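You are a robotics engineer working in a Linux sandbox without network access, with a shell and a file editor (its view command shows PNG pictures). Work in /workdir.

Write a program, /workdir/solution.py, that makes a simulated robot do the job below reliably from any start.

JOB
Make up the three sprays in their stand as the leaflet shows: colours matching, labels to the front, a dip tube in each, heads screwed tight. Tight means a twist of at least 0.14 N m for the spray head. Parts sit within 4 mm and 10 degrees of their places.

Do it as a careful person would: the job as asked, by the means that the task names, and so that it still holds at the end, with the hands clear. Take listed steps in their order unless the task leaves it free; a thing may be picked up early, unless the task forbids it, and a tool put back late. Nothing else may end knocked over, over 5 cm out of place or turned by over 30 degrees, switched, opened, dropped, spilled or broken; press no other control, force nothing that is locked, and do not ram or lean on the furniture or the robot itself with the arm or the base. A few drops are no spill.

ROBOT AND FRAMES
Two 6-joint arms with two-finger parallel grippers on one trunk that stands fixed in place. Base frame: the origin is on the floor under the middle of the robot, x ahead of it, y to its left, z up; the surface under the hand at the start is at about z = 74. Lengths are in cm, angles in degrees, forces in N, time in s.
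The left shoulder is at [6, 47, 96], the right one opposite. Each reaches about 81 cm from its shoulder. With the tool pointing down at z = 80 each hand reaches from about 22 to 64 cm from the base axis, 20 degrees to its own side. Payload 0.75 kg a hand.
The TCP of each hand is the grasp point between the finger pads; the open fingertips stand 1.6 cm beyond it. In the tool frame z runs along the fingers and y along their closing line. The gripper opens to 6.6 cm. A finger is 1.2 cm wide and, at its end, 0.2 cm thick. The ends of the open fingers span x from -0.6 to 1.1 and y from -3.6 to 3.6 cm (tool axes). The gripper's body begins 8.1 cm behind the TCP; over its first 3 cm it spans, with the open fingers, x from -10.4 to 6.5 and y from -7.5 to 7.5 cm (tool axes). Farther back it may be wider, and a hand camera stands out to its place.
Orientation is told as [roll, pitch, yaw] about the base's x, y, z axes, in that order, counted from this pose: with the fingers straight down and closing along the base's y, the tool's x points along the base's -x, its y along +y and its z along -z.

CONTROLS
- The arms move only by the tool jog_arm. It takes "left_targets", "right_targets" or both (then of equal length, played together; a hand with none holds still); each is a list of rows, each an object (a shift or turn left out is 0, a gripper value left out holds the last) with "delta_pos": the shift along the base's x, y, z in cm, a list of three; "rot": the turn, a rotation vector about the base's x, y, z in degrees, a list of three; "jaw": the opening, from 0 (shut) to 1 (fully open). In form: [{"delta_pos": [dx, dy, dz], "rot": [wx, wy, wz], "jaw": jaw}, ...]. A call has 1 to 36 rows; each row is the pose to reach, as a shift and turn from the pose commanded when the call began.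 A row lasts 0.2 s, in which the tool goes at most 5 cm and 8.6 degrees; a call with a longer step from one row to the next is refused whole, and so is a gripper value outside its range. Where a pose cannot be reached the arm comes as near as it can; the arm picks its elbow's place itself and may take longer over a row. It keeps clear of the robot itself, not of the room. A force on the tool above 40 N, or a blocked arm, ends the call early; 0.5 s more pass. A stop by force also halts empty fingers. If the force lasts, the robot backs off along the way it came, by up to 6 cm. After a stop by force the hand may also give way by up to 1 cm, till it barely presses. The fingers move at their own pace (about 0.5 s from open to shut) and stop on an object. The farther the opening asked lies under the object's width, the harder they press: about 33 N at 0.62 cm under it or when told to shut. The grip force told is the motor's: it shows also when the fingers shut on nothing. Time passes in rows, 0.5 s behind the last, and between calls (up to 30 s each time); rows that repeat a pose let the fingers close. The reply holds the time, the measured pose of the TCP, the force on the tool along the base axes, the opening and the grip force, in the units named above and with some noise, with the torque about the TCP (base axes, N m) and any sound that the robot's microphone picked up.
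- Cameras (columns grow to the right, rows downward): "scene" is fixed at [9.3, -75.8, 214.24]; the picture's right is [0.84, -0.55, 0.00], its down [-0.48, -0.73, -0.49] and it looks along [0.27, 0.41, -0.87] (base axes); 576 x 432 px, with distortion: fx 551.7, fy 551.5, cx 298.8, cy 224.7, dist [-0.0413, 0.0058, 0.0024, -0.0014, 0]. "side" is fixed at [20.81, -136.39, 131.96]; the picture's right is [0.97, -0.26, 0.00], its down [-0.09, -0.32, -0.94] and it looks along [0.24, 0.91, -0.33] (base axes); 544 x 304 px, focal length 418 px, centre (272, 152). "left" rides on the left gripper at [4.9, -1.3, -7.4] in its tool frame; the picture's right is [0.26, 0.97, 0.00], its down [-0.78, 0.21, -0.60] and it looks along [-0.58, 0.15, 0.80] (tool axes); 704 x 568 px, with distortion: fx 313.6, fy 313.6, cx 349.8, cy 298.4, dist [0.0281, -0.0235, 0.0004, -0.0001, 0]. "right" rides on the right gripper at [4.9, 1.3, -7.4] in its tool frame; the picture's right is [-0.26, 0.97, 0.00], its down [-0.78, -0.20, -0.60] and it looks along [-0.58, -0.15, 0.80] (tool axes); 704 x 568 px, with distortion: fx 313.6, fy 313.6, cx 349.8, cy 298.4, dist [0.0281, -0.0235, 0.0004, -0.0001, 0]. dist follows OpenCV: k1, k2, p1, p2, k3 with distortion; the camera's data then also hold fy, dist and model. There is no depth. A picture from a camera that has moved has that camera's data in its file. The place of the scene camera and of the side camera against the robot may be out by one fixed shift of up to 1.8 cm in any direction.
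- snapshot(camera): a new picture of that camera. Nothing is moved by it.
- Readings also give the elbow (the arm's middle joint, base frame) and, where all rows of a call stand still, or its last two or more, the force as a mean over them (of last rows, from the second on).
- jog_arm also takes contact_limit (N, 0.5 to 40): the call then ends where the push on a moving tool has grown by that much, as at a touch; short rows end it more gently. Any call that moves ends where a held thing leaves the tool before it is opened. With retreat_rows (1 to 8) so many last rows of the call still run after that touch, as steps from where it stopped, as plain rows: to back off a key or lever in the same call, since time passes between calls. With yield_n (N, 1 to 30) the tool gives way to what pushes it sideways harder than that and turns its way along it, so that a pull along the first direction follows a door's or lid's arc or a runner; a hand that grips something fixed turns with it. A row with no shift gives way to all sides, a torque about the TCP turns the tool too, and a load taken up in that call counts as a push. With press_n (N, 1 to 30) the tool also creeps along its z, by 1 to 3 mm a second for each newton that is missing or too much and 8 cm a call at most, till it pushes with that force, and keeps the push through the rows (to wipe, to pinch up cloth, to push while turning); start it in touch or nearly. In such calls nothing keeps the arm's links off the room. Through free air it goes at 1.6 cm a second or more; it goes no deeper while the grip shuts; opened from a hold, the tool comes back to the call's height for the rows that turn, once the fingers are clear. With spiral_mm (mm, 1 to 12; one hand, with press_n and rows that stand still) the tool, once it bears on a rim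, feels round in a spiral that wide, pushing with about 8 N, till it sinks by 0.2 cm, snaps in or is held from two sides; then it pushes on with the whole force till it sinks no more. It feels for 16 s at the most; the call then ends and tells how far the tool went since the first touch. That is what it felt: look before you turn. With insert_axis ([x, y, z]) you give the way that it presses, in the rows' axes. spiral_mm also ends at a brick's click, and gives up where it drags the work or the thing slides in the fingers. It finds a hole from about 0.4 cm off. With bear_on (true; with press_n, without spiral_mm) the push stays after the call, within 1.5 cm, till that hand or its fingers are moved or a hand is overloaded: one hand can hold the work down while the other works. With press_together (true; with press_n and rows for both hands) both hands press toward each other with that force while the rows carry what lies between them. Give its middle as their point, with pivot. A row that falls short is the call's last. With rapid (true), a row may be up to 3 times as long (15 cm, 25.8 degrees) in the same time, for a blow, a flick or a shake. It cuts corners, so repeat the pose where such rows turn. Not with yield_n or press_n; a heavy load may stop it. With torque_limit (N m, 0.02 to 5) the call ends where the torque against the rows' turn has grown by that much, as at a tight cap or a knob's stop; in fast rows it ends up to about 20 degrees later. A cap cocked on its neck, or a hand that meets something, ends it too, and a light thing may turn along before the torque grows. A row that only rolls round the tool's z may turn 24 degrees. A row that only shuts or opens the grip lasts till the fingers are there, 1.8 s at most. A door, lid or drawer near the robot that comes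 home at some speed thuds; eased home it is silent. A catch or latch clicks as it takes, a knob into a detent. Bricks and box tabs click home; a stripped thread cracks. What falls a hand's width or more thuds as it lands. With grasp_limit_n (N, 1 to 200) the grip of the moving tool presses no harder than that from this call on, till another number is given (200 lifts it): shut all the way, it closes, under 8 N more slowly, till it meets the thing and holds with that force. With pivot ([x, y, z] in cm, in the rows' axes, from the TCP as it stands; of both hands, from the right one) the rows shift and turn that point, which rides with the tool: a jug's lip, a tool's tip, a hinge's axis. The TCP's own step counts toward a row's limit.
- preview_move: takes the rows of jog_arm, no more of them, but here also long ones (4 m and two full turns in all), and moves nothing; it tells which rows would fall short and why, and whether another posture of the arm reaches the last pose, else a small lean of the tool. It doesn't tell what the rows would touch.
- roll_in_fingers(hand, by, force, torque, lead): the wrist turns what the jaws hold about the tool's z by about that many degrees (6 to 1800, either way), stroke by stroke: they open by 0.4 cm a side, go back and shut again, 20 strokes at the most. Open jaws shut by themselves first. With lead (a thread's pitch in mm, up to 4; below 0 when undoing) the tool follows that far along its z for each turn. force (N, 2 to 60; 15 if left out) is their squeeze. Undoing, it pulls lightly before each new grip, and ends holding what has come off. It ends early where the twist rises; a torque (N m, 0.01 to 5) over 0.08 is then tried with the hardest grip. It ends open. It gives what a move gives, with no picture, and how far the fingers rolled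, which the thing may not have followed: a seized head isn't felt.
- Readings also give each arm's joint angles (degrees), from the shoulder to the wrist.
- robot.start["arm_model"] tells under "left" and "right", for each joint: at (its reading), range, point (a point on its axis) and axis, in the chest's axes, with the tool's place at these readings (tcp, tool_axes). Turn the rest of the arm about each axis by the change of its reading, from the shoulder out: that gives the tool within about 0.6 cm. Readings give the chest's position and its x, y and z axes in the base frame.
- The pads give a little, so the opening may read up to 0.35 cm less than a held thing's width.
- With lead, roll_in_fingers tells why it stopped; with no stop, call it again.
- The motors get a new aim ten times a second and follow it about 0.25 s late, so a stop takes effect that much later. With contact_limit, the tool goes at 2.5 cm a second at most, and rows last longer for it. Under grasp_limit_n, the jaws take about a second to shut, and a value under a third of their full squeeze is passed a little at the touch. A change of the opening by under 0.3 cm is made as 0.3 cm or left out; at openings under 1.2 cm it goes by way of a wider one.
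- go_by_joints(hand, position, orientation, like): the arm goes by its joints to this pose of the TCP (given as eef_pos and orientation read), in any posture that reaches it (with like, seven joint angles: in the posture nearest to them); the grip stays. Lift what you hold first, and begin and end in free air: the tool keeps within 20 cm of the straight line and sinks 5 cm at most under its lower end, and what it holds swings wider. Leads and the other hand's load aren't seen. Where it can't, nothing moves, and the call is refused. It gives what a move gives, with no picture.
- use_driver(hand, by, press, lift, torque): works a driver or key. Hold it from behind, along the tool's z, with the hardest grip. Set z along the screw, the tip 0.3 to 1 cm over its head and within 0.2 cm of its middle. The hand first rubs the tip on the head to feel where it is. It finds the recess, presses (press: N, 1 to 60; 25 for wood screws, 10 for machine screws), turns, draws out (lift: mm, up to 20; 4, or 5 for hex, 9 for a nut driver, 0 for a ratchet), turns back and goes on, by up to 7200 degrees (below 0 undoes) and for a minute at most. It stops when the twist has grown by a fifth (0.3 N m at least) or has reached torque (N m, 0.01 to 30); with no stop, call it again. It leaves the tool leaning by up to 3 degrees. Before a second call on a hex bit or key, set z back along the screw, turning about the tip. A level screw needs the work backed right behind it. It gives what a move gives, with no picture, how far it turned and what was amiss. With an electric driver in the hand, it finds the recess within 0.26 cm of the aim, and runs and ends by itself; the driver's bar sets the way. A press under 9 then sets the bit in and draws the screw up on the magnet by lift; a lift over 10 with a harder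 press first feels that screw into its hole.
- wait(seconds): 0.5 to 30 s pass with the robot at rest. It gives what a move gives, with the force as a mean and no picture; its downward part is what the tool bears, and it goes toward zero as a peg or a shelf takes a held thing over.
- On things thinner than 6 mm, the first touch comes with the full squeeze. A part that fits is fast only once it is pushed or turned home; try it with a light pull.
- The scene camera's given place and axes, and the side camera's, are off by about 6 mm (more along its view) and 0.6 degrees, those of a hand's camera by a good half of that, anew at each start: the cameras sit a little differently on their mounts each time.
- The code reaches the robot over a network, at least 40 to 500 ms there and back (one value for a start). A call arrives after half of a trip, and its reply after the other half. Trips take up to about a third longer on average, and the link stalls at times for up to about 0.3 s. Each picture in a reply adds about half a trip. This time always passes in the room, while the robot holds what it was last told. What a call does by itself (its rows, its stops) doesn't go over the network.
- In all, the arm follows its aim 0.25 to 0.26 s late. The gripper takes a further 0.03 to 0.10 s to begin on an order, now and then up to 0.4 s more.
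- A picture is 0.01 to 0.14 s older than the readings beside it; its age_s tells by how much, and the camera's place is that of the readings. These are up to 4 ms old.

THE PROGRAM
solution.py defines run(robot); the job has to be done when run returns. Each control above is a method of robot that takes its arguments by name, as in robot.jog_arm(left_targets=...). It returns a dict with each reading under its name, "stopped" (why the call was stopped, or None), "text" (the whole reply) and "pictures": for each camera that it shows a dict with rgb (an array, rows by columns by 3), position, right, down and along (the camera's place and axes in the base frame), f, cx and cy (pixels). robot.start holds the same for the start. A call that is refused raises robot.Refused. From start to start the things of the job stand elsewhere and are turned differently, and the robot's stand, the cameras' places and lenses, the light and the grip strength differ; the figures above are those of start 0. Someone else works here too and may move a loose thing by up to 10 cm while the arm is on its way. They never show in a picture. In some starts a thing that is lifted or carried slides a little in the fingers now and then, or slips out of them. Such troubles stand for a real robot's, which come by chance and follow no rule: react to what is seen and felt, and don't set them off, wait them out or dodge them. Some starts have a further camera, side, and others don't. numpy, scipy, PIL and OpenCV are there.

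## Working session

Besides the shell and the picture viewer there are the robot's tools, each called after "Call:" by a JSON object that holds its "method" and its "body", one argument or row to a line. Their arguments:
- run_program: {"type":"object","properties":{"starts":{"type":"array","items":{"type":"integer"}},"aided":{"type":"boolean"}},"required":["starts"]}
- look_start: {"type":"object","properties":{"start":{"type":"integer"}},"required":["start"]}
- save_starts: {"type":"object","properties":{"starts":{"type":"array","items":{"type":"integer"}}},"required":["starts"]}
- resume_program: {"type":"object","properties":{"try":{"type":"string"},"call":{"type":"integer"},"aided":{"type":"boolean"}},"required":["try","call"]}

Start 0 reads:
time_s: 0.0
left_eef_pos: [33.45, 71.12, 107.38]
left_orientation: [-1.3, 1.5, 0.0]
left_ft_force: [0.3, 0.7, 0.3]
left_wrist_torque: [-0.01, 0.01, -0.02]
left_finger_gap: 6.6
left_finger_force: 0.1
left_joint angles: [-41.3, 2.6, 0.0, 84.3, 0.0, 95.2, -41.3]
left_elbow: [11.52, 51.81, 125.7]
right_eef_pos: [36.38, -20.67, 104.68]
right_orientation: [-0.5, 0.6, 0.0]
right_ft_force: [-0.6, 1.1, 0.2]
right_wrist_torque: [0.01, 0.03, -0.04]
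right_finger_gap: 6.6
right_finger_force: 0.0
right_joint angles: [40.9, 8.8, 0.0, 81.3, 0.0, 90.6, 40.8]
right_elbow: [13.89, -40.1, 124.68]
chest position: [0.0, 0.0, 96.01]
chest axes: [[1.0, 0.0, 0.0], [0.0, 1.0, 0.0], [0.0, 0.0, 1.0]]
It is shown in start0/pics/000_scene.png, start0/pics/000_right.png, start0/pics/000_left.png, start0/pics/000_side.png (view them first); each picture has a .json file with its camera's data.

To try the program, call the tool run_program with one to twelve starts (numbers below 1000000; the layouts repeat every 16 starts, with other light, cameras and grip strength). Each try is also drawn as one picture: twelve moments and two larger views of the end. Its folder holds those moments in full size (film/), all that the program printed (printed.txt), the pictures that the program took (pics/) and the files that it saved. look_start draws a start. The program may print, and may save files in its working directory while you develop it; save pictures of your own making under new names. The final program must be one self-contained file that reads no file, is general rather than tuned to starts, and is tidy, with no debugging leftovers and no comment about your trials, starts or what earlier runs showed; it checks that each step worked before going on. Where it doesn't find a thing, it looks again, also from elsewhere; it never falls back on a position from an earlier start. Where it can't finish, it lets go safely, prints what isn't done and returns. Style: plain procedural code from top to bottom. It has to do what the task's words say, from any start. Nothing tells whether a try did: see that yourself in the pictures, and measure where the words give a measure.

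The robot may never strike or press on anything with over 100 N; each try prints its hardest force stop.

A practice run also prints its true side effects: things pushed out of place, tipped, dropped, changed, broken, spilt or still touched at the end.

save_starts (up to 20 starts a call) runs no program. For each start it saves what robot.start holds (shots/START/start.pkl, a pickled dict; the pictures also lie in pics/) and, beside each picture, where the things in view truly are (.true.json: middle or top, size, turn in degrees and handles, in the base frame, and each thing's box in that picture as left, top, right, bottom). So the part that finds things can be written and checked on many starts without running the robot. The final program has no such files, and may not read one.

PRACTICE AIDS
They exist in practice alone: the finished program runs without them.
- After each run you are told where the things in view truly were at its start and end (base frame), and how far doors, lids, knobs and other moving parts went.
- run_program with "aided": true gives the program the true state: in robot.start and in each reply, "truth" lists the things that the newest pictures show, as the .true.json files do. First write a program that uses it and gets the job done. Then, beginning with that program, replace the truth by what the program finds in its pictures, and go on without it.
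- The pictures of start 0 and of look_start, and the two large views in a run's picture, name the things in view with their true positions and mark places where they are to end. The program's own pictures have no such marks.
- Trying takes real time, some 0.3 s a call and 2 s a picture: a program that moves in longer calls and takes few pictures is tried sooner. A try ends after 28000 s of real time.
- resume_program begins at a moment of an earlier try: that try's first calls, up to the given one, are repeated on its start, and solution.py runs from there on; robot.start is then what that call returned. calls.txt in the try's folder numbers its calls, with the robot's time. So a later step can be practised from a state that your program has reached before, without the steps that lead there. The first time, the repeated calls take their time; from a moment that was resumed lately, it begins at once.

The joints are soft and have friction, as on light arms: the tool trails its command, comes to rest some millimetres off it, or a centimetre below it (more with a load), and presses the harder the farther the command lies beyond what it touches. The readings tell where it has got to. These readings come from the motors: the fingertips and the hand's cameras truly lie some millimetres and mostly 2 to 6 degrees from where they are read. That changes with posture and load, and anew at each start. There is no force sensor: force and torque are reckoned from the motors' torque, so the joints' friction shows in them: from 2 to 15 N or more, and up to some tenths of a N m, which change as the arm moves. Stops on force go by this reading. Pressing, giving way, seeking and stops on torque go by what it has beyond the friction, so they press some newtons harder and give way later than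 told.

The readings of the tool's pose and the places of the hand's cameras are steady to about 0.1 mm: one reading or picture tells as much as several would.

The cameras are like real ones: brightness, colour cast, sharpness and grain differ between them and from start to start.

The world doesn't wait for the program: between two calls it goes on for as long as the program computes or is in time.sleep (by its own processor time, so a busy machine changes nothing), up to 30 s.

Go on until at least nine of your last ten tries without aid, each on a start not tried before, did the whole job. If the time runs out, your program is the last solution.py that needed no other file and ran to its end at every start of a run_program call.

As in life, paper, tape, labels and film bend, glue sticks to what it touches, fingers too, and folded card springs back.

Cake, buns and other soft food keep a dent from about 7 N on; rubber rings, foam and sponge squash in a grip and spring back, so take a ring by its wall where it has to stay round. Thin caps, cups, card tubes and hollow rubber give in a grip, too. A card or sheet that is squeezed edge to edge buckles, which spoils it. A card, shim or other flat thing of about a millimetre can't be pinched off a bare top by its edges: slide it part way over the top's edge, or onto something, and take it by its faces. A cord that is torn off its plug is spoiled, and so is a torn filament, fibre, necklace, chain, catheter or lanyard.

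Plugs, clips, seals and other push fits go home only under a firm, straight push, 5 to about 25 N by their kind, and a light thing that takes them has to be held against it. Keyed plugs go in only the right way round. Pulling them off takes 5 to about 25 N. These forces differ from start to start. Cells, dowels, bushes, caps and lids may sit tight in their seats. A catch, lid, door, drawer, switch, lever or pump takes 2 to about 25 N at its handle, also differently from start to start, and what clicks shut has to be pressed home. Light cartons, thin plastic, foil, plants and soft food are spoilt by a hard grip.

```bash
cd /workdir; ls -laR . | head -50; cat start0/pics/*.json; nproc; free -g; python3 -c "import cv2, scipy, numpy; print(cv2.__version__, scipy.__version__, numpy.__version__)"
```

```text
.:
total 16
drwxr-xr-x  4 agent agent 4096 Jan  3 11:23 .
drwxr-xr-x 22 root  root  4096 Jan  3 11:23 ..
drwxr-xr-x  2 agent agent 4096 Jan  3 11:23 pics
drwxr-xr-x  3 agent agent 4096 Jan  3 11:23 start0

./pics:
total 8
drwxr-xr-x 2 agent agent 4096 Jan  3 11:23 .
drwxr-xr-x 4 agent agent 4096 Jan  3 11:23 ..

./start0:
total 12
drwxr-xr-x 3 agent agent 4096 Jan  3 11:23 .
drwxr-xr-x 4 agent agent 4096 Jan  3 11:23 ..
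drwxr-xr-x 2 agent agent 4096 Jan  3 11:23 pics

./start0/pics:
total 1736
drwxr-xr-x 2 agent agent   4096 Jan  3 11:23 .
drwxr-xr-x 3 agent agent   4096 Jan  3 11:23 ..
-rw-r--r-- 1 agent agent    275 Jan  1  1970 000_left.json
-rw-r--r-- 1 agent agent 482465 Jan  1  1970 000_left.png
-rw-r--r-- 1 agent agent    276 Jan  1  1970 000_right.json
-rw-r--r-- 1 agent agent 576577 Jan  1  1970 000_right.png
-rw-r--r-- 1 agent agent    271 Jan  1  1970 000_scene.json
-rw-r--r-- 1 agent agent 420867 Jan  1  1970 000_scene.png
-rw-r--r-- 1 agent agent    197 Jan  1  1970 000_side.json
-rw-r--r-- 1 agent agent 269677 Jan  1  1970 000_side.png
{"position": [28.8, 69.98, 114.94], "right": [-0.2549, 0.9668, -0.0149], "down": [0.7923, 0.2177, 0.5701], "along": [0.5545, 0.1336, -0.8214], "f": 313.6, "cx": 349.8, "cy": 298.4, "fy": 313.6, "dist": [0.0281, -0.0235, 0.0004, -0.0001, 0], "model": "radial", "age_s": 0.098}{"position": [31.56, -19.36, 112.13], "right": [0.2576, 0.9662, -0.011], "down": [0.7815, -0.2017, 0.5904], "along": [0.5682, -0.1607, -0.807], "f": 313.6, "cx": 349.8, "cy": 298.4, "fy": 313.6, "dist": [0.0281, -0.0235, 0.0004, -0.0001, 0], "model": "radial", "age_s": 0.107}{"position": [9.3, -75.8, 214.24], "right": [0.8363, -0.5483, 0.0], "down": [-0.4777, -0.7286, -0.4908], "along": [0.2691, 0.4105, -0.8713], "f": 551.7, "cx": 298.8, "cy": 224.7, "fy": 551.5, "dist": [-0.0413, 0.0058, 0.0024, -0.0014, 0], "model": "radial", "age_s": 0.1}{"position": [20.81, -136.39, 131.96], "right": [0.966, -0.2586, 0.0], "down": [-0.0865, -0.3231, -0.9424], "along": [0.2437, 0.9104, -0.3345], "f": 417.6, "cx": 272.0, "cy": 152.0, "age_s": 0.096}2
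               total        used        free      shared  buff/cache   available
Mem:               3           0           3           0           0           3
Swap:              0           0           0
4.12.0 1.16.1 2.3.5
```

View /workdir/start0/pics/000_scene.png

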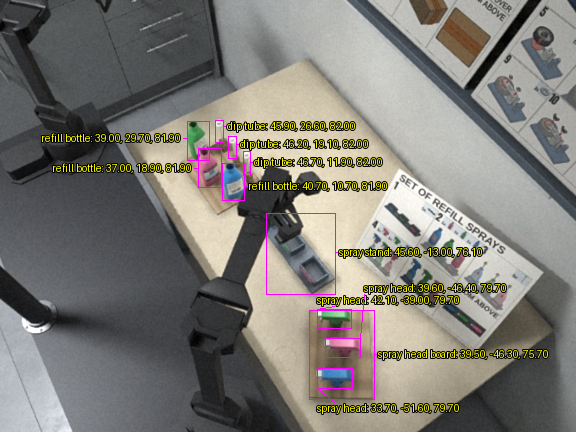

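View /workdir/start0/pics/000_right.png

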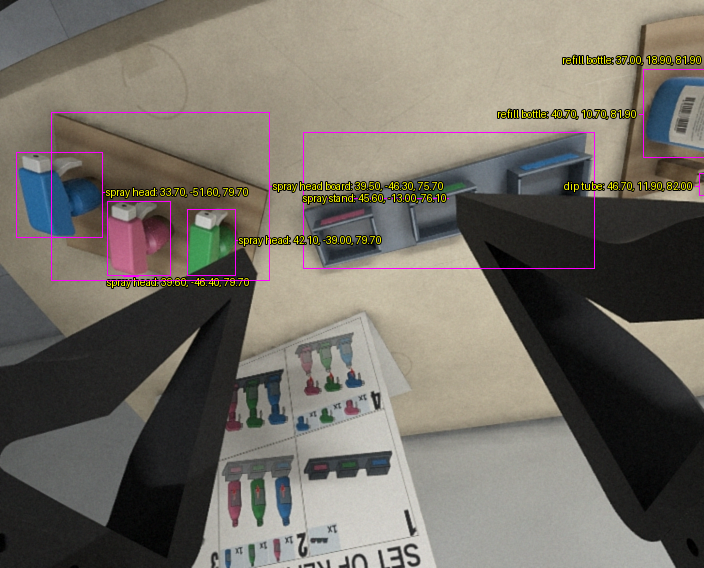

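View /workdir/start0/pics/000_left.png

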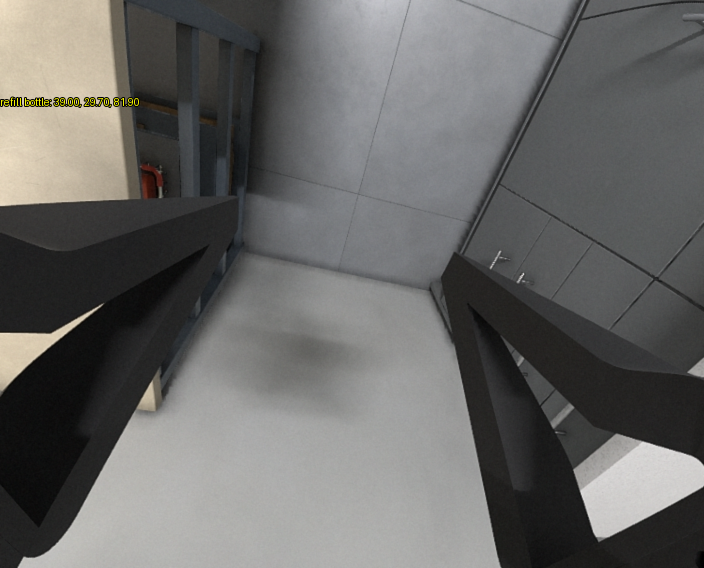

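View /workdir/start0/pics/000_side.png

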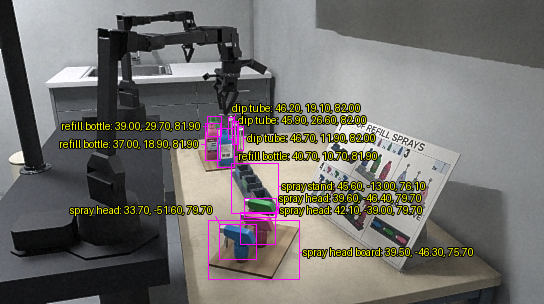

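Call:
{"method": "save_starts", "body": {
  "starts": [0,1,2,3,4,5,6,7,8,9,10,11,12,13,14,15]
}}

```text
shots/0: start.pkl, pics/000_scene.true.json, pics/000_right.true.json, pics/000_left.true.json, pics/000_side.true.json
shots/1: start.pkl, pics/000_scene.true.json, pics/000_right.true.json, pics/000_left.true.json, pics/000_side.true.json
shots/2: start.pkl, pics/000_scene.true.json, pics/000_right.true.json, pics/000_left.true.json, pics/000_side.true.json
shots/3: start.pkl, pics/000_scene.true.json, pics/000_right.true.json, pics/000_left.true.json, pics/000_side.true.json
shots/4: start.pkl, pics/000_scene.true.json, pics/000_right.true.json, pics/000_left.true.json, pics/000_side.true.json
shots/5: start.pkl, pics/000_scene.true.json, pics/000_right.true.json, pics/000_left.true.json, pics/000_side.true.json
shots/6: start.pkl, pics/000_scene.true.json, pics/000_right.true.json, pics/000_left.true.json, pics/000_side.true.json
shots/7: start.pkl, pics/000_scene.true.json, pics/000_right.true.json, pics/000_left.true.json, pics/000_side.true.json
shots/8: start.pkl, pics/000_scene.true.json, pics/000_right.true.json, pics/000_left.true.json, pics/000_side.true.json
shots/9: start.pkl, pics/000_scene.true.json, pics/000_right.true.json, pics/000_left.true.json, pics/000_side.true.json
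shots/10: start.pkl, pics/000_scene.true.json, pics/000_right.true.json, pics/000_left.true.json, pics/000_side.true.json
shots/11: start.pkl, pics/000_scene.true.json, pics/000_right.true.json, pics/000_left.true.json, pics/000_side.true.json
shots/12: start.pkl, pics/000_scene.true.json, pics/000_right.true.json, pics/000_left.true.json, pics/000_side.true.json
shots/13: start.pkl, pics/000_scene.true.json, pics/000_right.true.json, pics/000_left.true.json, pics/000_side.true.json
shots/14: start.pkl, pics/000_scene.true.json, pics/000_right.true.json, pics/000_left.true.json, pics/000_side.true.json
shots/15: start.pkl, pics/000_scene.true.json, pics/000_right.true.json, pics/000_left.true.json, pics/000_side.true.json
```

```bash
cd /workdir; ls -R shots/0; cat shots/0/pics/000_scene.true.json; echo; cat shots/0/pics/000_right.true.json; python3 -c "
import pickle
d=pickle.load(open('shots/0/start.pkl','rb'))
for k,v in d.items():
    if k=='pictures':
        for c,p in v.items(): print(c,{a:(b if a!='rgb' else b.shape) for a,b in p.items()})
    else: print(k,repr(v))
"
```

```text
shots/0:
pics
start.pkl

shots/0/pics:
000_left.json
000_left.png
000_left.true.json
000_right.json
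000_right.png
000_right.true.json
000_scene.json
000_scene.png
000_scene.true.json
000_side.json
000_side.png
000_side.true.json
{"time_s": 0.0, "things": [{"name": "spray stand", "centre": [45.6, -13.0, 76.1], "size": [31.6, 8.0, 4.2], "yaw": -88.0, "tilt": 0, "foot_top_z": [74.0, 78.2], "box": [266, 213, 335, 294]}, {"name": "refill bottle", "centre": [40.7, 10.7, 81.9], "size": [5.9, 3.8, 14.2], "yaw": 176.0, "tilt": 0, "foot_top_z": [74.8, 89.0], "box": [222, 163, 244, 200]}, {"name": "dip tube", "centre": [45.9, 26.6, 82.0], "size": [2.4, 2.4, 14.4], "yaw": 92.0, "tilt": 1, "foot_top_z": [74.8, 89.2], "box": [215, 120, 223, 142]}, {"name": "refill bottle", "centre": [39.0, 29.7, 81.9], "size": [5.9, 3.8, 14.2], "yaw": -164.0, "tilt": 0, "foot_top_z": [74.8, 89.0], "box": [187, 121, 209, 160]}, {"name": "dip tube", "centre": [46.2, 19.1, 82.0], "size": [2.4, 2.4, 14.4], "yaw": 92.0, "tilt": 1, "foot_top_z": [74.8, 89.2], "box": [228, 136, 236, 158]}, {"name": "refill bottle", "centre": [37.0, 18.9, 81.9], "size": [5.9, 3.8, 14.2], "yaw": 7.0, "tilt": 0, "foot_top_z": [74.8, 89.0], "box": [198, 148, 221, 187]}, {"name": "dip tube", "centre": [46.7, 11.9, 82.0], "size": [2.4, 2.4, 14.4], "yaw": 92.0, "tilt": 1, "foot_top_z": [74.8, 89.2], "box": [243, 151, 250, 175]}, {"name": "spray head", "centre": [33.7, -51.6, 79.7], "size": [8.7, 3.4, 7.0], "yaw": -34.0, "tilt": 0, "foot_top_z": [76.2, 83.2], "box": [317, 368, 352, 388]}, {"name": "spray head", "centre": [42.1, -39.0, 79.7], "size": [8.7, 3.4, 7.0], "yaw": -34.0, "tilt": 0, "foot_top_z": [76.2, 83.2], "box": [317, 309, 351, 328]}, {"name": "spray head", "centre": [39.6, -46.4, 79.7], "size": [8.7, 3.4, 7.0], "yaw": -34.0, "tilt": 0, "foot_top_z": [76.2, 83.2], "box": [325, 338, 360, 357]}, {"name": "spray head board",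 "centre": [39.5, -46.3, 75.7], "size": [23.0, 16.0, 3.4], "yaw": -124.0, "tilt": 0, "foot_top_z": [74.0, 77.4], "box": [309, 310, 374, 399]}]}
{"time_s": 0.0, "things": [{"name": "spray stand", "centre": [45.6, -13.0, 76.1], "size": [31.6, 8.0, 4.2], "yaw": -88.0, "tilt": 0, "foot_top_z": [74.0, 78.2], "box": [303, 132, 594, 268]}, {"name": "refill bottle", "centre": [40.7, 10.7, 81.9], "size": [5.9, 3.8, 14.2], "yaw": 176.0, "tilt": 0, "foot_top_z": [74.8, 89.0], "box": [643, 69, 745, 157]}, {"name": "dip tube", "centre": [45.9, 26.6, 82.0], "size": [2.4, 2.4, 14.4], "yaw": 92.0, "tilt": 1, "foot_top_z": [74.8, 89.2]}, {"name": "refill bottle", "centre": [39.0, 29.7, 81.9], "size": [5.9, 3.8, 14.2], "yaw": -164.0, "tilt": 0, "foot_top_z": [74.8, 89.0]}, {"name": "dip tube", "centre": [46.2, 19.1, 82.0], "size": [2.4, 2.4, 14.4], "yaw": 92.0, "tilt": 1, "foot_top_z": [74.8, 89.2]}, {"name": "refill bottle", "centre": [37.0, 18.9, 81.9], "size": [5.9, 3.8, 14.2], "yaw": 7.0, "tilt": 0, "foot_top_z": [74.8, 89.0], "box": [729, 61, 736, 80]}, {"name": "dip tube", "centre": [46.7, 11.9, 82.0], "size": [2.4, 2.4, 14.4], "yaw": 92.0, "tilt": 1, "foot_top_z": [74.8, 89.2], "box": [699, 173, 748, 195]}, {"name": "spray head", "centre": [33.7, -51.6, 79.7], "size": [8.7, 3.4, 7.0], "yaw": -34.0, "tilt": 0, "foot_top_z": [76.2, 83.2], "box": [16, 152, 102, 237]}, {"name": "spray head", "centre": [42.1, -39.0, 79.7], "size": [8.7, 3.4, 7.0], "yaw": -34.0, "tilt": 0, "foot_top_z": [76.2, 83.2], "box": [187, 209, 235, 275]}, {"name": "spray head", "centre": [39.6, -46.4, 79.7], "size": [8.7, 3.4, 7.0], "yaw": -34.0, "tilt": 0, "foot_top_z": [76.2, 83.2], "box": [107, 201, 170, 275]}, {"name": "spray head board", "centre": [39.5, -46.3, 75.7], "size": [23.0, 16.0, 3.4], "yaw": -124.0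, "tilt": 0, "foot_top_z": [74.0, 77.4], "box": [51, 112, 269, 280]}]}stopped None
text 'time_s: 0.0\nleft_eef_pos: [33.45, 71.12, 107.38]\nleft_orientation: [-1.3, 1.5, 0.0]\nleft_ft_force: [0.3, 0.7, 0.3]\nleft_wrist_torque: [-0.01, 0.01, -0.02]\nleft_finger_gap: 6.6\nleft_finger_force: 0.1\nleft_joint angles: [-41.3, 2.6, 0.0, 84.3, 0.0, 95.2, -41.3]\nleft_elbow: [11.52, 51.81, 125.7]\nright_eef_pos: [36.38, -20.67, 104.68]\nright_orientation: [-0.5, 0.6, 0.0]\nright_ft_force: [-0.6, 1.1, 0.2]\nright_wrist_torque: [0.01, 0.03, -0.04]\nright_finger_gap: 6.6\nright_finger_force: 0.0\nright_joint angles: [40.9, 8.8, 0.0, 81.3, 0.0, 90.6, 40.8]\nright_elbow: [13.89, -40.1, 124.68]\nchest position: [0.0, 0.0, 96.01]\nchest axes: [[1.0, 0.0, 0.0], [0.0, 1.0, 0.0], [0.0, 0.0, 1.0]]'
time_s 0.0
left_eef_pos [33.45, 71.12, 107.38]
left_orientation [-1.3, 1.5, 0.0]
left_ft_force [0.3, 0.7, 0.3]
left_wrist_torque [-0.01, 0.01, -0.02]
left_finger_gap 6.6
left_finger_force 0.1
left_joint angles [-41.3, 2.6, 0.0, 84.3, 0.0, 95.2, -41.3]
left_elbow [11.52, 51.81, 125.7]
right_eef_pos [36.38, -20.67, 104.68]
right_orientation [-0.5, 0.6, 0.0]
right_ft_force [-0.6, 1.1, 0.2]
right_wrist_torque [0.01, 0.03, -0.04]
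right_finger_gap 6.6
right_finger_force 0.0
right_joint angles [40.9, 8.8, 0.0, 81.3, 0.0, 90.6, 40.8]
right_elbow [13.89, -40.1, 124.68]
chest position [0.0, 0.0, 96.01]
chest axes [[1.0, 0.0, 0.0], [0.0, 1.0, 0.0], [0.0, 0.0, 1.0]]
scene {'position': array([  9.3 , -75.8 , 214.24]), 'right': array([ 0.8363, -0.5483,  0.    ]), 'down': array([-0.4777, -0.7286, -0.4908]), 'along': array([ 0.2691,  0.4105, -0.8713]), 'f': 551.7, 'cx': 298.8, 'cy': 224.7, 'fy': 551.5, 'dist': array([-0.0413,  0.0058,  0.0024, -0.0014,  0.    ]), 'model': 'radial', 'age_s': 0.1, 'rgb': (432, 576, 3)}
right {'position': array([ 31.56, -19.36, 112.13]), 'right': array([ 0.2576,  0.9662, -0.011 ]), 'down': array([ 0.7815, -0.2017,  0.5904]), 'along': array([ 0.5682, -0.1607, -0.807 ]), 'f': 313.6, 'cx': 349.8, 'cy': 298.4, 'fy': 313.6, 'dist': array([ 0.0281, -0.0235,  0.0004, -0.0001,  0.    ]), 'model': 'radial', 'age_s': 0.107, 'rgb': (568, 704, 3)}
left {'position': array([ 28.8 ,  69.98, 114.94]), 'right': array([-0.2549,  0.9668, -0.0149]), 'down': array([0.7923, 0.2177, 0.5701]), 'along': array([ 0.5545,  0.1336, -0.8214]), 'f': 313.6, 'cx': 349.8, 'cy': 298.4, 'fy': 313.6, 'dist': array([ 0.0281, -0.0235,  0.0004, -0.0001,  0.    ]), 'model': 'radial', 'age_s': 0.098, 'rgb': (568, 704, 3)}
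side {'position': array([  20.81, -136.39,  131.96]), 'right': array([ 0.966 , -0.2586,  0.    ]), 'down': array([-0.0865, -0.3231, -0.9424]), 'along': array([ 0.2437,  0.9104, -0.3345]), 'f': 417.6, 'cx': 272.0, 'cy': 152.0, 'age_s': 0.096, 'rgb': (304, 544, 3)}
arm_model {'left': {'at': [-41.32, 2.56, 0.0, 84.29, -0.05, 95.23, -41.33], 'range': [[-175.0, 175.0], [-104.0, 70.0], [0.0, 0.0], [2.0, 178.0], [-175.0, 175.0], [-105.0, 126.0], [-175.0, 175.0]], 'point': [[6.0, 47.0, -4.81], [6.0, 47.0, 0.0], [6.0, 47.0, 0.0], [11.48, 51.81, 29.7], [26.47, 65.0, 30.8], [33.97, 71.59, 31.35], [33.68, 71.35, 20.89]], 'axis': [[0.0, 0.0, -1.0], [-0.6602, 0.7511, 0.0], [0.0, 0.0, 0.0], [-0.6602, 0.7511, 0.0], [-0.7499, -0.6592, -0.055], [-0.6603, 0.751, 0.0008], [0.0278, 0.0234, 0.9993]], 'slides': [False, False, False, False, False, False, False], 'tcp': [33.43, 71.12, 11.39], 'tool_axes': [[-0.9996, -0.0003, 0.027], [-0.001, 0.9997, -0.0233], [-0.027, -0.0234, -0.9994]]}, 'right': {'at': [40.9, 8.81, 0.0, 81.35, -0.02, 90.65, 40.84], 'range': [[-175.0, 175.0], [-104.0, 70.0], [0.0, 0.0], [2.0, 178.0], [-175.0, 175.0], [-105.0, 126.0], [-175.0, 175.0]], 'point': [[6.0, -47.0, -4.8], [6.0, -47.0, 0.0], [6.0, -47.0, 0.0], [13.92, -40.14, 28.73], [29.04, -27.04, 28.68], [36.6, -20.49, 28.65], [36.49, -20.59, 18.18]], 'axis': [[0.0, 0.0, 1.0], [-0.6548, 0.7558, 0.0], [0.0, 0.0, 0.0], [-0.6548, 0.7558, 0.0], [0.7558, 0.6548, -0.0028], [-0.6548, 0.7558, -0.0003], [-0.0105, -0.0094, -0.9999]], 'slides': [False, False, False, False, False, False, False], 'tcp': [36.39, -20.68, 8.68], 'tool_axes': [[-1.0, -0.0003, 0.0097], [-0.0004, 1.0, -0.0094], [-0.0097, -0.0094, -0.9999]]}}
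```

```bash
cd /workdir; python3 -c "
import json,pickle
for s in range(16):
    d=pickle.load(open(f'shots/{s}/start.pkl','rb'))
    print('---',s,d['left_eef_pos'],d['right_eef_pos'],list(d['pictures']), d['pictures']['scene']['position'], d['pictures']['scene']['rgb'].shape, d['pictures']['right']['f'],d['pictures']['right']['rgb'].shape, d['chest position'], d['arm_model']['right']['point'][1])
    t=json.load(open(f'shots/{s}/pics/000_scene.true.json'))
    for th in sorted(t['things'],key=lambda x:x['name']): print('   ',th['name'],th['centre'],th['size'],th['yaw'],th['tilt'],th['foot_top_z'])
"
python3 -c "
from PIL import Image
ims=[Image.open(f'/workdir/shots/{s}/pics/000_scene.png') for s in range(16)]
for k in range(2):
    W=Image.new('RGB',(576*3,432*3))
    for i,im in enumerate(ims[k*8:k*8+9]): W.paste(im,((i%3)*576,(i//3)*432))
    W.save(f'/workdir/m_scene{k}.png')
"
```

```text
--- 0 [33.45, 71.12, 107.38] [36.38, -20.67, 104.68] ['scene', 'right', 'left', 'side'] [  9.3  -75.8  214.24] (432, 576, 3) 313.6 (568, 704, 3) [0.0, 0.0, 96.01] [6.0, -47.0, 0.0]
    dip tube [45.9, 26.6, 82.0] [2.4, 2.4, 14.4] 92.0 1 [74.8, 89.2]
    dip tube [46.2, 19.1, 82.0] [2.4, 2.4, 14.4] 92.0 1 [74.8, 89.2]
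    dip tube [46.7, 11.9, 82.0] [2.4, 2.4, 14.4] 92.0 1 [74.8, 89.2]
    refill bottle [40.7, 10.7, 81.9] [5.9, 3.8, 14.2] 176.0 0 [74.8, 89.0]
    refill bottle [39.0, 29.7, 81.9] [5.9, 3.8, 14.2] -164.0 0 [74.8, 89.0]
    refill bottle [37.0, 18.9, 81.9] [5.9, 3.8, 14.2] 7.0 0 [74.8, 89.0]
    spray head [33.7, -51.6, 79.7] [8.7, 3.4, 7.0] -34.0 0 [76.2, 83.2]
    spray head [42.1, -39.0, 79.7] [8.7, 3.4, 7.0] -34.0 0 [76.2, 83.2]
    spray head [39.6, -46.4, 79.7] [8.7, 3.4, 7.0] -34.0 0 [76.2, 83.2]
    spray head board [39.5, -46.3, 75.7] [23.0, 16.0, 3.4] -124.0 0 [74.0, 77.4]
    spray stand [45.6, -13.0, 76.1] [31.6, 8.0, 4.2] -88.0 0 [74.0, 78.2]
--- 1 [30.51, 74.18, 108.08] [34.42, -8.33, 102.52] ['scene', 'right', 'left', 'side'] [  5.82 -73.46 210.68] (432, 576, 3) 313.6 (568, 704, 3) [-0.01, -0.01, 96.0] [6.0, -47.0, 0.0]
    dip tube [58.0, 31.8, 82.0] [2.4, 2.4, 14.4] 85.0 1 [74.8, 89.2]
    dip tube [57.3, 24.4, 82.0] [2.4, 2.4, 14.4] 85.0 1 [74.8, 89.2]
    dip tube [57.0, 17.1, 82.0] [2.4, 2.4, 14.4] 85.0 1 [74.8, 89.2]
    refill bottle [47.5, 17.6, 81.9] [5.9, 3.8, 14.2] -25.0 0 [74.8, 89.0]
    refill bottle [44.2, 32.4, 81.9] [5.9, 3.8, 14.2] -28.0 0 [74.8, 89.0]
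    refill bottle [52.6, 32.6, 81.9] [5.9, 3.8, 14.2] -75.0 0 [74.8, 89.0]
    spray head [45.3, -44.6, 79.7] [8.7, 3.4, 7.0] 0.0 0 [76.2, 83.2]
    spray head [45.3, -29.4, 79.7] [8.7, 3.4, 7.0] 0.0 0 [76.2, 83.2]
    spray head [47.3, -37.0, 79.7] [8.7, 3.4, 7.0] 0.0 0 [76.2, 83.2]
    spray head board [47.2, -37.0, 75.7] [23.0, 16.0, 3.4] -90.0 0 [74.0, 77.4]
    spray stand [51.3, -7.5, 76.1] [31.6, 8.0, 4.2] -96.0 0 [74.0, 78.2]
--- 2 [28.48, 5.72, 105.01] [41.32, -32.37, 103.65] ['scene', 'right', 'left', 'side'] [ 16.07 -99.81 148.17] (432, 576, 3) 313.6 (568, 704, 3) [-0.02, -0.02, 96.01] [6.0, -47.0, 0.0]
    bottle and tube board [39.2, 11.5, 77.0] [23.0, 17.0, 6.0] -95.0 0 [74.0, 80.0]
    dip tube [45.2, 18.4, 82.0] [2.4, 2.4, 14.4] 85.0 1 [74.8, 89.2]
    dip tube [44.6, 10.9, 82.0] [2.4, 2.4, 14.4] 85.0 1 [74.8, 89.2]
    dip tube [44.3, 3.7, 82.0] [2.4, 2.4, 14.4] 85.0 1 [74.8, 89.2]
    refill bottle [32.6, 2.7, 81.9] [5.9, 3.8, 14.2] 86.0 0 [74.8, 89.0]
    refill bottle [36.1, 19.5, 81.9] [5.9, 3.8, 14.2] 155.0 0 [74.8, 89.0]
    refill bottle [35.5, 11.8, 81.9] [5.9, 3.8, 14.2] 0.0 0 [74.8, 89.0]
    spray head [26.7, -62.4, 79.7] [8.7, 3.4, 7.0] -32.0 0 [76.2, 83.2]
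    spray head [34.9, -49.5, 79.7] [8.7, 3.4, 7.0] -32.0 0 [76.2, 83.2]
    spray head [32.5, -57.0, 79.7] [8.7, 3.4, 7.0] -32.0 0 [76.2, 83.2]
    spray head board [32.4, -57.0, 75.7] [23.0, 16.0, 3.4] -122.0 0 [74.0, 77.4]
    spray leaflet [60.9, -56.4, 87.3] [42.0, 19.3, 26.5] -91.0 0 [74.0, 100.5]
    spray stand [41.8, -18.4, 76.1] [31.6, 8.0, 4.2] -88.0 0 [74.0, 78.2]
--- 3 [33.56, 25.04, 107.86] [34.23, -9.04, 100.85] ['scene', 'right', 'left', 'side'] [-29.19 -70.86 183.34] (432, 576, 3) 313.6 (568, 704, 3) [0.0, -0.01, 96.0] [6.0, -47.0, 0.0]
    bottle and tube board [46.5, 27.5, 77.0] [23.0, 17.0, 6.0] -80.0 0 [74.0, 80.0]
    dip tube [50.4, 35.7, 82.0] [2.4, 2.4, 14.4] 100.0 1 [74.8, 89.2]
    dip tube [51.8, 28.3, 82.0] [2.4, 2.4, 14.4] 100.0 1 [74.8, 89.2]
    dip tube [53.3, 21.2, 82.0] [2.4, 2.4, 14.4] 100.0 1 [74.8, 89.2]
    refill bottle [47.3, 18.3, 81.9] [5.9, 3.8, 14.2] -62.0 0 [74.8, 89.0]
    refill bottle [29.3, 43.6, 75.9] [5.9, 3.8, 14.2] 47.0 90 [73.8, 77.9]
    refill bottle [42.7, 26.8, 81.9] [5.9, 3.8, 14.2] 15.0 0 [74.8, 89.0]
    spray head [52.6, -48.5, 79.7] [8.7, 3.4, 7.0] 25.0 0 [76.2, 83.2]
    spray head [46.2, -34.7, 79.7] [8.7, 3.4, 7.0] 25.0 0 [76.2, 83.2]
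    spray head [51.2, -40.8, 79.7] [8.7, 3.4, 7.0] 25.0 0 [76.2, 83.2]
    spray head board [51.1, -40.8, 75.7] [23.0, 16.0, 3.4] -65.0 0 [74.0, 77.4]
    spray stand [50.1, -2.8, 76.1] [31.6, 8.0, 4.2] -87.0 0 [74.0, 78.2]
--- 4 [25.15, 77.83, 102.26] [35.37, -1.39, 98.47] ['scene', 'right', 'left', 'side'] [ 15.2  -80.52 198.55] (432, 576, 3) 313.6 (568, 704, 3) [0.0, -0.0, 96.0] [6.0, -47.0, 0.0]
    bottle and tube board [48.5, 31.0, 77.0] [23.0, 17.0, 6.0] -90.0 0 [74.0, 80.0]
    dip tube [53.9, 38.4, 82.0] [2.4, 2.4, 14.4] 90.0 1 [74.8, 89.2]
    dip tube [53.9, 30.9, 82.0] [2.4, 2.4, 14.4] 90.0 1 [74.8, 89.2]
    dip tube [54.2, 23.7, 82.0] [2.4, 2.4, 14.4] 90.0 1 [74.8, 89.2]
    refill bottle [47.7, 21.5, 81.9] [5.9, 3.8, 14.2] 0.0 0 [74.8, 89.0]
    refill bottle [40.7, 40.7, 81.9] [5.9, 3.8, 14.2] 88.0 0 [74.8, 89.0]
    refill bottle [47.6, 28.7, 81.9] [5.9, 3.8, 14.2] 59.0 0 [74.8, 89.0]
    spray head [51.0, -39.7, 79.7] [8.7, 3.4, 7.0] 26.0 0 [76.2, 83.2]
    spray head [44.4, -26.0, 79.7] [8.7, 3.4, 7.0] 26.0 0 [76.2, 83.2]
    spray head [49.5, -32.0, 79.7] [8.7, 3.4, 7.0] 26.0 0 [76.2, 83.2]
    spray head board [49.3, -32.0, 75.7] [23.0, 16.0, 3.4] -64.0 0 [74.0, 77.4]
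    spray stand [53.0, 9.2, 76.1] [31.6, 8.0, 4.2] 11.0 0 [74.0, 78.2]
--- 5 [31.08, 17.04, 105.7] [34.02, -9.47, 98.68] ['scene', 'right', 'left', 'side'] [ 45.13 -83.51 148.45] (432, 576, 3) 313.6 (568, 704, 3) [-0.01, -0.01, 96.0] [6.0, -47.0, 0.0]
    bottle and tube board [43.3, 25.6, 77.0] [23.0, 17.0, 6.0] -80.0 0 [74.0, 80.0]
    dip tube [47.2, 33.9, 82.0] [2.4, 2.4, 14.4] 100.0 1 [74.8, 89.2]
    dip tube [48.6, 26.5, 82.0] [2.4, 2.4, 14.4] 100.0 1 [74.8, 89.2]
    dip tube [50.1, 19.4, 82.0] [2.4, 2.4, 14.4] 100.0 1 [74.8, 89.2]
    refill bottle [27.2, 19.2, 75.9] [5.9, 3.8, 14.2] -90.0 90 [73.8, 77.9]
    refill bottle [40.4, 36.4, 81.9] [5.9, 3.8, 14.2] 161.0 0 [74.8, 89.0]
    refill bottle [42.9, 24.2, 81.9] [5.9, 3.8, 14.2] -176.0 0 [74.8, 89.0]
    spray head [50.0, -45.4, 79.7] [8.7, 3.4, 7.0] -3.0 0 [76.2, 83.2]
    spray head [50.9, -30.2, 79.7] [8.7, 3.4, 7.0] -3.0 0 [76.2, 83.2]
    spray head [52.4, -37.9, 79.7] [8.7, 3.4, 7.0] -3.0 0 [76.2, 83.2]
    spray head board [52.3, -37.9, 75.7] [23.0, 16.0, 3.4] -93.0 0 [74.0, 77.4]
    spray stand [48.7, -3.9, 76.1] [31.6, 8.0, 4.2] -82.0 0 [74.0, 78.2]
--- 6 [42.77, 25.79, 101.57] [32.19, -14.66, 101.17] ['scene', 'right', 'left', 'side'] [-34.47 160.64 203.13] (432, 576, 3) 313.6 (568, 704, 3) [-0.0, -0.02, 95.98] [6.0, -47.0, 0.0]
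    bottle and tube board [41.4, 23.5, 77.0] [23.0, 17.0, 6.0] -92.0 0 [74.0, 80.0]
    dip tube [47.1, 30.7, 82.0] [2.4, 2.4, 14.4] 88.0 1 [74.8, 89.2]
    dip tube [46.8, 23.2, 82.0] [2.4, 2.4, 14.4] 88.0 1 [74.8, 89.2]
    dip tube [46.7, 15.9, 82.0] [2.4, 2.4, 14.4] 88.0 1 [74.8, 89.2]
    refill bottle [38.9, 3.8, 76.3] [5.9, 3.8, 14.2] 169.0 91 [73.1, 79.5]
    refill bottle [41.0, 30.8, 81.9] [5.9, 3.8, 14.2] 31.0 0 [74.8, 89.0]
    refill bottle [37.6, 23.7, 81.9] [5.9, 3.8, 14.2] 3.0 0 [74.8, 89.0]
    spray head [29.8, -53.7, 79.7] [8.7, 3.4, 7.0] -21.0 0 [76.2, 83.2]
    spray head [35.2, -39.5, 79.7] [8.7, 3.4, 7.0] -21.0 0 [76.2, 83.2]
    spray head [34.4, -47.3, 79.7] [8.7, 3.4, 7.0] -21.0 0 [76.2, 83.2]
    spray head board [34.3, -47.2, 75.7] [23.0, 16.0, 3.4] -111.0 0 [74.0, 77.4]
    spray stand [44.3, -8.1, 76.1] [31.6, 8.0, 4.2] -94.0 0 [74.0, 78.2]
--- 7 [32.24, 14.7, 106.52] [26.82, -11.15, 109.1] ['scene', 'right', 'left', 'side'] [-16.92  34.17 147.71] (432, 576, 3) 313.6 (568, 704, 3) [-0.01, -0.0, 95.98] [6.0, -47.0, 0.0]
    bottle and tube board [38.1, 16.8, 77.0] [23.0, 17.0, 6.0] -89.0 0 [74.0, 80.0]
    dip tube [43.3, 24.3, 82.0] [2.4, 2.4, 14.4] 91.0 1 [74.8, 89.2]
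    dip tube [43.4, 16.8, 82.0] [2.4, 2.4, 14.4] 91.0 1 [74.8, 89.2]
    dip tube [43.8, 9.6, 82.0] [2.4, 2.4, 14.4] 91.0 1 [74.8, 89.2]
    refill bottle [32.1, 8.6, 81.9] [5.9, 3.8, 14.2] 53.0 0 [74.8, 89.0]
    refill bottle [34.2, 24.5, 81.9] [5.9, 3.8, 14.2] 161.0 0 [74.8, 89.0]
    refill bottle [34.3, 16.8, 81.9] [5.9, 3.8, 14.2] 6.0 0 [74.8, 89.0]
    spray head [35.4, -58.2, 79.7] [8.7, 3.4, 7.0] -10.0 0 [76.2, 83.2]
    spray head [38.1, -43.3, 79.7] [8.7, 3.4, 7.0] -10.0 0 [76.2, 83.2]
    spray head [38.8, -51.1, 79.7] [8.7, 3.4, 7.0] -10.0 0 [76.2, 83.2]
    spray stand [40.3, -12.7, 76.1] [31.6, 8.0, 4.2] -89.0 0 [74.0, 78.2]
--- 8 [40.84, 28.06, 100.74] [33.61, -11.06, 98.69] ['scene', 'right', 'left', 'side'] [ 35.68 -89.68 144.2 ] (432, 576, 3) 313.6 (568, 704, 3) [0.01, 0.02, 96.01] [6.0, -47.0, 0.0]
    bottle and tube board [46.8, 25.5, 77.0] [23.0, 17.0, 6.0] -84.0 0 [74.0, 80.0]
    dip tube [51.4, 33.4, 82.0] [2.4, 2.4, 14.4] 96.0 1 [74.8, 89.2]
    dip tube [52.2, 25.9, 82.0] [2.4, 2.4, 14.4] 96.0 1 [74.8, 89.2]
    dip tube [53.3, 18.8, 82.0] [2.4, 2.4, 14.4] 96.0 1 [74.8, 89.2]
    refill bottle [45.4, 18.7, 81.9] [5.9, 3.8, 14.2] 12.0 0 [74.8, 89.0]
    refill bottle [38.5, 34.8, 81.9] [5.9, 3.8, 14.2] -2.0 0 [74.8, 89.0]
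    refill bottle [46.5, 31.5, 81.9] [5.9, 3.8, 14.2] -68.0 0 [74.8, 89.0]
    spray head [41.9, -43.6, 79.7] [8.7, 3.4, 7.0] -16.0 0 [76.2, 83.2]
    spray head [46.1, -29.0, 79.7] [8.7, 3.4, 7.0] -16.0 0 [76.2, 83.2]
    spray head [46.0, -36.9, 79.7] [8.7, 3.4, 7.0] -16.0 0 [76.2, 83.2]
    spray head board [45.8, -36.8, 75.7] [23.0, 16.0, 3.4] -106.0 0 [74.0, 77.4]
    spray stand [51.4, -4.4, 76.1] [31.6, 8.0, 4.2] -82.0 0 [74.0, 78.2]
--- 9 [34.24, 9.06, 98.62] [42.57, -36.26, 107.92] ['scene', 'right', 'left', 'side'] [  7.17 -73.02 166.27] (432, 576, 3) 313.6 (568, 704, 3) [0.01, 0.0, 96.01] [6.0, -47.0, 0.0]
    bottle and tube board [47.8, 9.4, 77.0] [23.0, 17.0, 6.0] -95.0 0 [74.0, 80.0]
    dip tube [53.8, 16.3, 82.0] [2.4, 2.4, 14.4] 85.0 1 [74.8, 89.2]
    dip tube [53.1, 8.8, 82.0] [2.4, 2.4, 14.4] 85.0 1 [74.8, 89.2]
    dip tube [52.8, 1.6, 82.0] [2.4, 2.4, 14.4] 85.0 1 [74.8, 89.2]
    refill bottle [41.0, 1.8, 81.9] [5.9, 3.8, 14.2] 25.0 0 [74.8, 89.0]
    refill bottle [44.8, 30.6, 75.9] [5.9, 3.8, 14.2] -8.0 90 [73.8, 77.9]
    refill bottle [31.0, -0.8, 75.9] [5.9, 3.8, 14.2] -88.0 90 [73.8, 77.9]
    spray head [37.7, -58.5, 79.7] [8.7, 3.4, 7.0] 21.0 0 [76.2, 83.2]
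    spray head [32.2, -44.3, 79.7] [8.7, 3.4, 7.0] 21.0 0 [76.2, 83.2]
    spray head [36.8, -50.7, 79.7] [8.7, 3.4, 7.0] 21.0 0 [76.2, 83.2]
    spray head board [36.7, -50.7, 75.7] [23.0, 16.0, 3.4] -69.0 0 [74.0, 77.4]
    spray leaflet [74.4, -53.0, 87.3] [42.0, 19.3, 26.5] -100.0 0 [74.0, 100.5]
    spray stand [43.2, -25.0, 76.1] [31.6, 8.0, 4.2] 151.0 0 [74.0, 78.2]
--- 10 [35.41, 22.43, 107.51] [28.85, -2.88, 105.17] ['scene', 'right', 'left', 'side'] [ 24.43 -91.95 191.62] (432, 576, 3) 313.6 (568, 704, 3) [-0.01, -0.0, 95.99] [6.0, -47.0, 0.0]
    bottle and tube board [43.4, 30.7, 77.0] [23.0, 17.0, 6.0] -85.0 0 [74.0, 80.0]
    dip tube [48.2, 38.4, 82.0] [2.4, 2.4, 14.4] 95.0 1 [74.8, 89.2]
    dip tube [48.8, 31.0, 82.0] [2.4, 2.4, 14.4] 95.0 1 [74.8, 89.2]
    dip tube [49.6, 23.8, 82.0] [2.4, 2.4, 14.4] 95.0 1 [74.8, 89.2]
    refill bottle [28.8, 13.5, 75.9] [5.9, 3.8, 14.2] -74.0 90 [73.8, 77.9]
    refill bottle [39.4, 41.5, 81.9] [5.9, 3.8, 14.2] 119.0 0 [74.8, 89.0]
    refill bottle [44.2, 32.2, 81.9] [5.9, 3.8, 14.2] 93.0 0 [74.8, 89.0]
    spray head [45.0, -43.1, 79.7] [8.7, 3.4, 7.0] 26.0 0 [76.2, 83.2]
    spray head [38.4, -29.4, 79.7] [8.7, 3.4, 7.0] 26.0 0 [76.2, 83.2]
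    spray head [43.5, -35.4, 79.7] [8.7, 3.4, 7.0] 26.0 0 [76.2, 83.2]
    spray stand [49.5, -0.4, 76.1] [31.6, 8.0, 4.2] -84.0 0 [74.0, 78.2]
--- 11 [35.88, 21.54, 103.7] [34.09, -9.67, 100.86] ['scene', 'right', 'left', 'side'] [-28.35 -74.3  182.42] (432, 576, 3) 313.6 (568, 704, 3) [-0.0, 0.01, 96.01] [6.0, -47.0, 0.0]
    bottle and tube board [35.4, 22.9, 77.0] [23.0, 17.0, 6.0] -87.0 0 [74.0, 80.0]
    dip tube [40.4, 30.5, 82.0] [2.4, 2.4, 14.4] 93.0 1 [74.8, 89.2]
    dip tube [40.8, 23.0, 82.0] [2.4, 2.4, 14.4] 93.0 1 [74.8, 89.2]
    dip tube [41.4, 15.8, 82.0] [2.4, 2.4, 14.4] 93.0 1 [74.8, 89.2]
    refill bottle [34.1, 15.3, 81.9] [5.9, 3.8, 14.2] -40.0 0 [74.8, 89.0]
    refill bottle [29.0, 32.4, 81.9] [5.9, 3.8, 14.2] 128.0 0 [74.8, 89.0]
    refill bottle [31.6, 22.7, 81.9] [5.9, 3.8, 14.2] 8.0 0 [74.8, 89.0]
    spray head [39.0, -43.2, 79.7] [8.7, 3.4, 7.0] -21.0 0 [76.2, 83.2]
    spray head [44.4, -29.0, 79.7] [8.7, 3.4, 7.0] -21.0 0 [76.2, 83.2]
    spray head [43.5, -36.8, 79.7] [8.7, 3.4, 7.0] -21.0 0 [76.2, 83.2]
    spray head board [43.4, -36.8, 75.7] [23.0, 16.0, 3.4] -111.0 0 [74.0, 77.4]
    spray stand [45.7, -6.4, 76.1] [31.6, 8.0, 4.2] 38.0 0 [74.0, 78.2]
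--- 12 [30.09, 74.48, 107.82] [34.57, -7.54, 103.11] ['scene', 'right', 'left', 'side'] [ 14.99  76.82 177.69] (432, 576, 3) 313.6 (568, 704, 3) [0.0, -0.01, 95.98] [6.0, -47.0, 0.0]
    dip tube [53.5, 32.1, 82.0] [2.4, 2.4, 14.4] 86.0 1 [74.8, 89.2]
    dip tube [53.0, 24.6, 82.0] [2.4, 2.4, 14.4] 86.0 1 [74.8, 89.2]
    dip tube [52.8, 17.4, 82.0] [2.4, 2.4, 14.4] 86.0 1 [74.8, 89.2]
    refill bottle [47.0, 16.2, 81.9] [5.9, 3.8, 14.2] -116.0 0 [74.8, 89.0]
    refill bottle [40.7, 33.4, 81.9] [5.9, 3.8, 14.2] 2.0 0 [74.8, 89.0]
    refill bottle [43.9, 25.4, 81.9] [5.9, 3.8, 14.2] 1.0 0 [74.8, 89.0]
    spray head [36.5, -46.1, 79.7] [8.7, 3.4, 7.0] -8.0 0 [76.2, 83.2]
    spray head [38.5, -31.1, 79.7] [8.7, 3.4, 7.0] -8.0 0 [76.2, 83.2]
    spray head [39.5, -38.9, 79.7] [8.7, 3.4, 7.0] -8.0 0 [76.2, 83.2]
    spray head board [39.3, -38.8, 75.7] [23.0, 16.0, 3.4] -98.0 0 [74.0, 77.4]
    spray stand [47.4, -6.4, 76.1] [31.6, 8.0, 4.2] -94.0 0 [74.0, 78.2]
--- 13 [35.05, 22.97, 107.43] [34.4, -8.43, 101.77] ['scene', 'right', 'left', 'side'] [-34.87 -80.95 175.61] (432, 576, 3) 313.6 (568, 704, 3) [0.01, 0.01, 96.01] [6.0, -47.0, 0.0]
    bottle and tube board [41.2, 24.2, 77.0] [23.0, 17.0, 6.0] -94.0 0 [74.0, 80.0]
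    dip tube [47.1, 31.2, 82.0] [2.4, 2.4, 14.4] 86.0 1 [74.8, 89.2]
    dip tube [46.6, 23.7, 82.0] [2.4, 2.4, 14.4] 86.0 1 [74.8, 89.2]
    dip tube [46.3, 16.5, 82.0] [2.4, 2.4, 14.4] 86.0 1 [74.8, 89.2]
    refill bottle [35.2, 15.4, 81.9] [5.9, 3.8, 14.2] -95.0 0 [74.8, 89.0]
    refill bottle [40.0, 34.9, 81.9] [5.9, 3.8, 14.2] 140.0 0 [74.8, 89.0]
    refill bottle [37.4, 24.5, 81.9] [5.9, 3.8, 14.2] 1.0 0 [74.8, 89.0]
    spray head [37.8, -47.1, 79.7] [8.7, 3.4, 7.0] 17.0 0 [76.2, 83.2]
    spray head [33.5, -32.5, 79.7] [8.7, 3.4, 7.0] 17.0 0 [76.2, 83.2]
    spray head [37.6, -39.2, 79.7] [8.7, 3.4, 7.0] 17.0 0 [76.2, 83.2]
    spray head board [37.4, -39.2, 75.7] [23.0, 16.0, 3.4] -73.0 0 [74.0, 77.4]
    spray stand [42.4, -6.0, 76.1] [31.6, 8.0, 4.2] -94.0 0 [74.0, 78.2]
--- 14 [43.31, 37.71, 104.35] [27.92, -7.82, 104.72] ['scene', 'right', 'left', 'side'] [ 39.44 -84.2  139.12] (432, 576, 3) 313.6 (568, 704, 3) [-0.01, -0.0, 96.0] [6.0, -47.0, 0.0]
    bottle and tube board [38.2, 27.8, 77.0] [23.0, 17.0, 6.0] -83.0 0 [74.0, 80.0]
    dip tube [42.7, 35.8, 82.0] [2.4, 2.4, 14.4] 97.0 1 [74.8, 89.2]
    dip tube [43.6, 28.3, 82.0] [2.4, 2.4, 14.4] 97.0 1 [74.8, 89.2]
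    dip tube [44.7, 21.1, 82.0] [2.4, 2.4, 14.4] 97.0 1 [74.8, 89.2]
    refill bottle [35.3, 19.7, 81.9] [5.9, 3.8, 14.2] -13.0 0 [74.8, 89.0]
    refill bottle [31.1, 38.4, 81.9] [5.9, 3.8, 14.2] -157.0 0 [74.8, 89.0]
    refill bottle [33.1, 31.0, 81.9] [5.9, 3.8, 14.2] 98.0 0 [74.8, 89.0]
    spray head [39.6, -39.1, 79.7] [8.7, 3.4, 7.0] 18.0 0 [76.2, 83.2]
    spray head [34.9, -24.6, 79.7] [8.7, 3.4, 7.0] 18.0 0 [76.2, 83.2]
    spray head [39.2, -31.2, 79.7] [8.7, 3.4, 7.0] 18.0 0 [76.2, 83.2]
    spray head board [39.0, -31.3, 75.7] [23.0, 16.0, 3.4] -72.0 0 [74.0, 77.4]
    spray stand [45.7, -2.3, 76.1] [31.6, 8.0, 4.2] 14.0 0 [74.0, 78.2]
--- 15 [27.0, 10.67, 106.2] [32.44, -14.13, 105.2] ['scene', 'right', 'left', 'side'] [-74.26 -95.15 186.04] (432, 576, 3) 313.6 (568, 704, 3) [-0.01, 0.0, 96.02] [6.0, -47.0, 0.0]
    bottle and tube board [41.1, 23.4, 77.0] [23.0, 17.0, 6.0] -97.0 0 [74.0, 80.0]
    dip tube [47.3, 30.1, 82.0] [2.4, 2.4, 14.4] 83.0 1 [74.8, 89.2]
    dip tube [46.4, 22.7, 82.0] [2.4, 2.4, 14.4] 83.0 1 [74.8, 89.2]
    dip tube [45.8, 15.5, 82.0] [2.4, 2.4, 14.4] 83.0 1 [74.8, 89.2]
    refill bottle [33.2, 13.5, 81.9] [5.9, 3.8, 14.2] -127.0 0 [74.8, 89.0]
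    refill bottle [41.2, 33.0, 81.9] [5.9, 3.8, 14.2] 173.0 0 [74.8, 89.0]
    refill bottle [39.3, 23.7, 81.9] [5.9, 3.8, 14.2] -59.0 0 [74.8, 89.0]
    spray head [32.6, -51.6, 79.7] [8.7, 3.4, 7.0] -9.0 0 [76.2, 83.2]
    spray head [35.0, -36.6, 79.7] [8.7, 3.4, 7.0] -9.0 0 [76.2, 83.2]
    spray head [35.8, -44.4, 79.7] [8.7, 3.4, 7.0] -9.0 0 [76.2, 83.2]
    spray head board [35.6, -44.4, 75.7] [23.0, 16.0, 3.4] -99.0 0 [74.0, 77.4]
    spray leaflet [62.2, -39.3, 87.3] [42.0, 19.3, 26.5] -106.0 0 [74.0, 100.5]
    spray stand [42.5, -7.4, 76.1] [31.6, 8.0, 4.2] -97.0 0 [74.0, 78.2]
```

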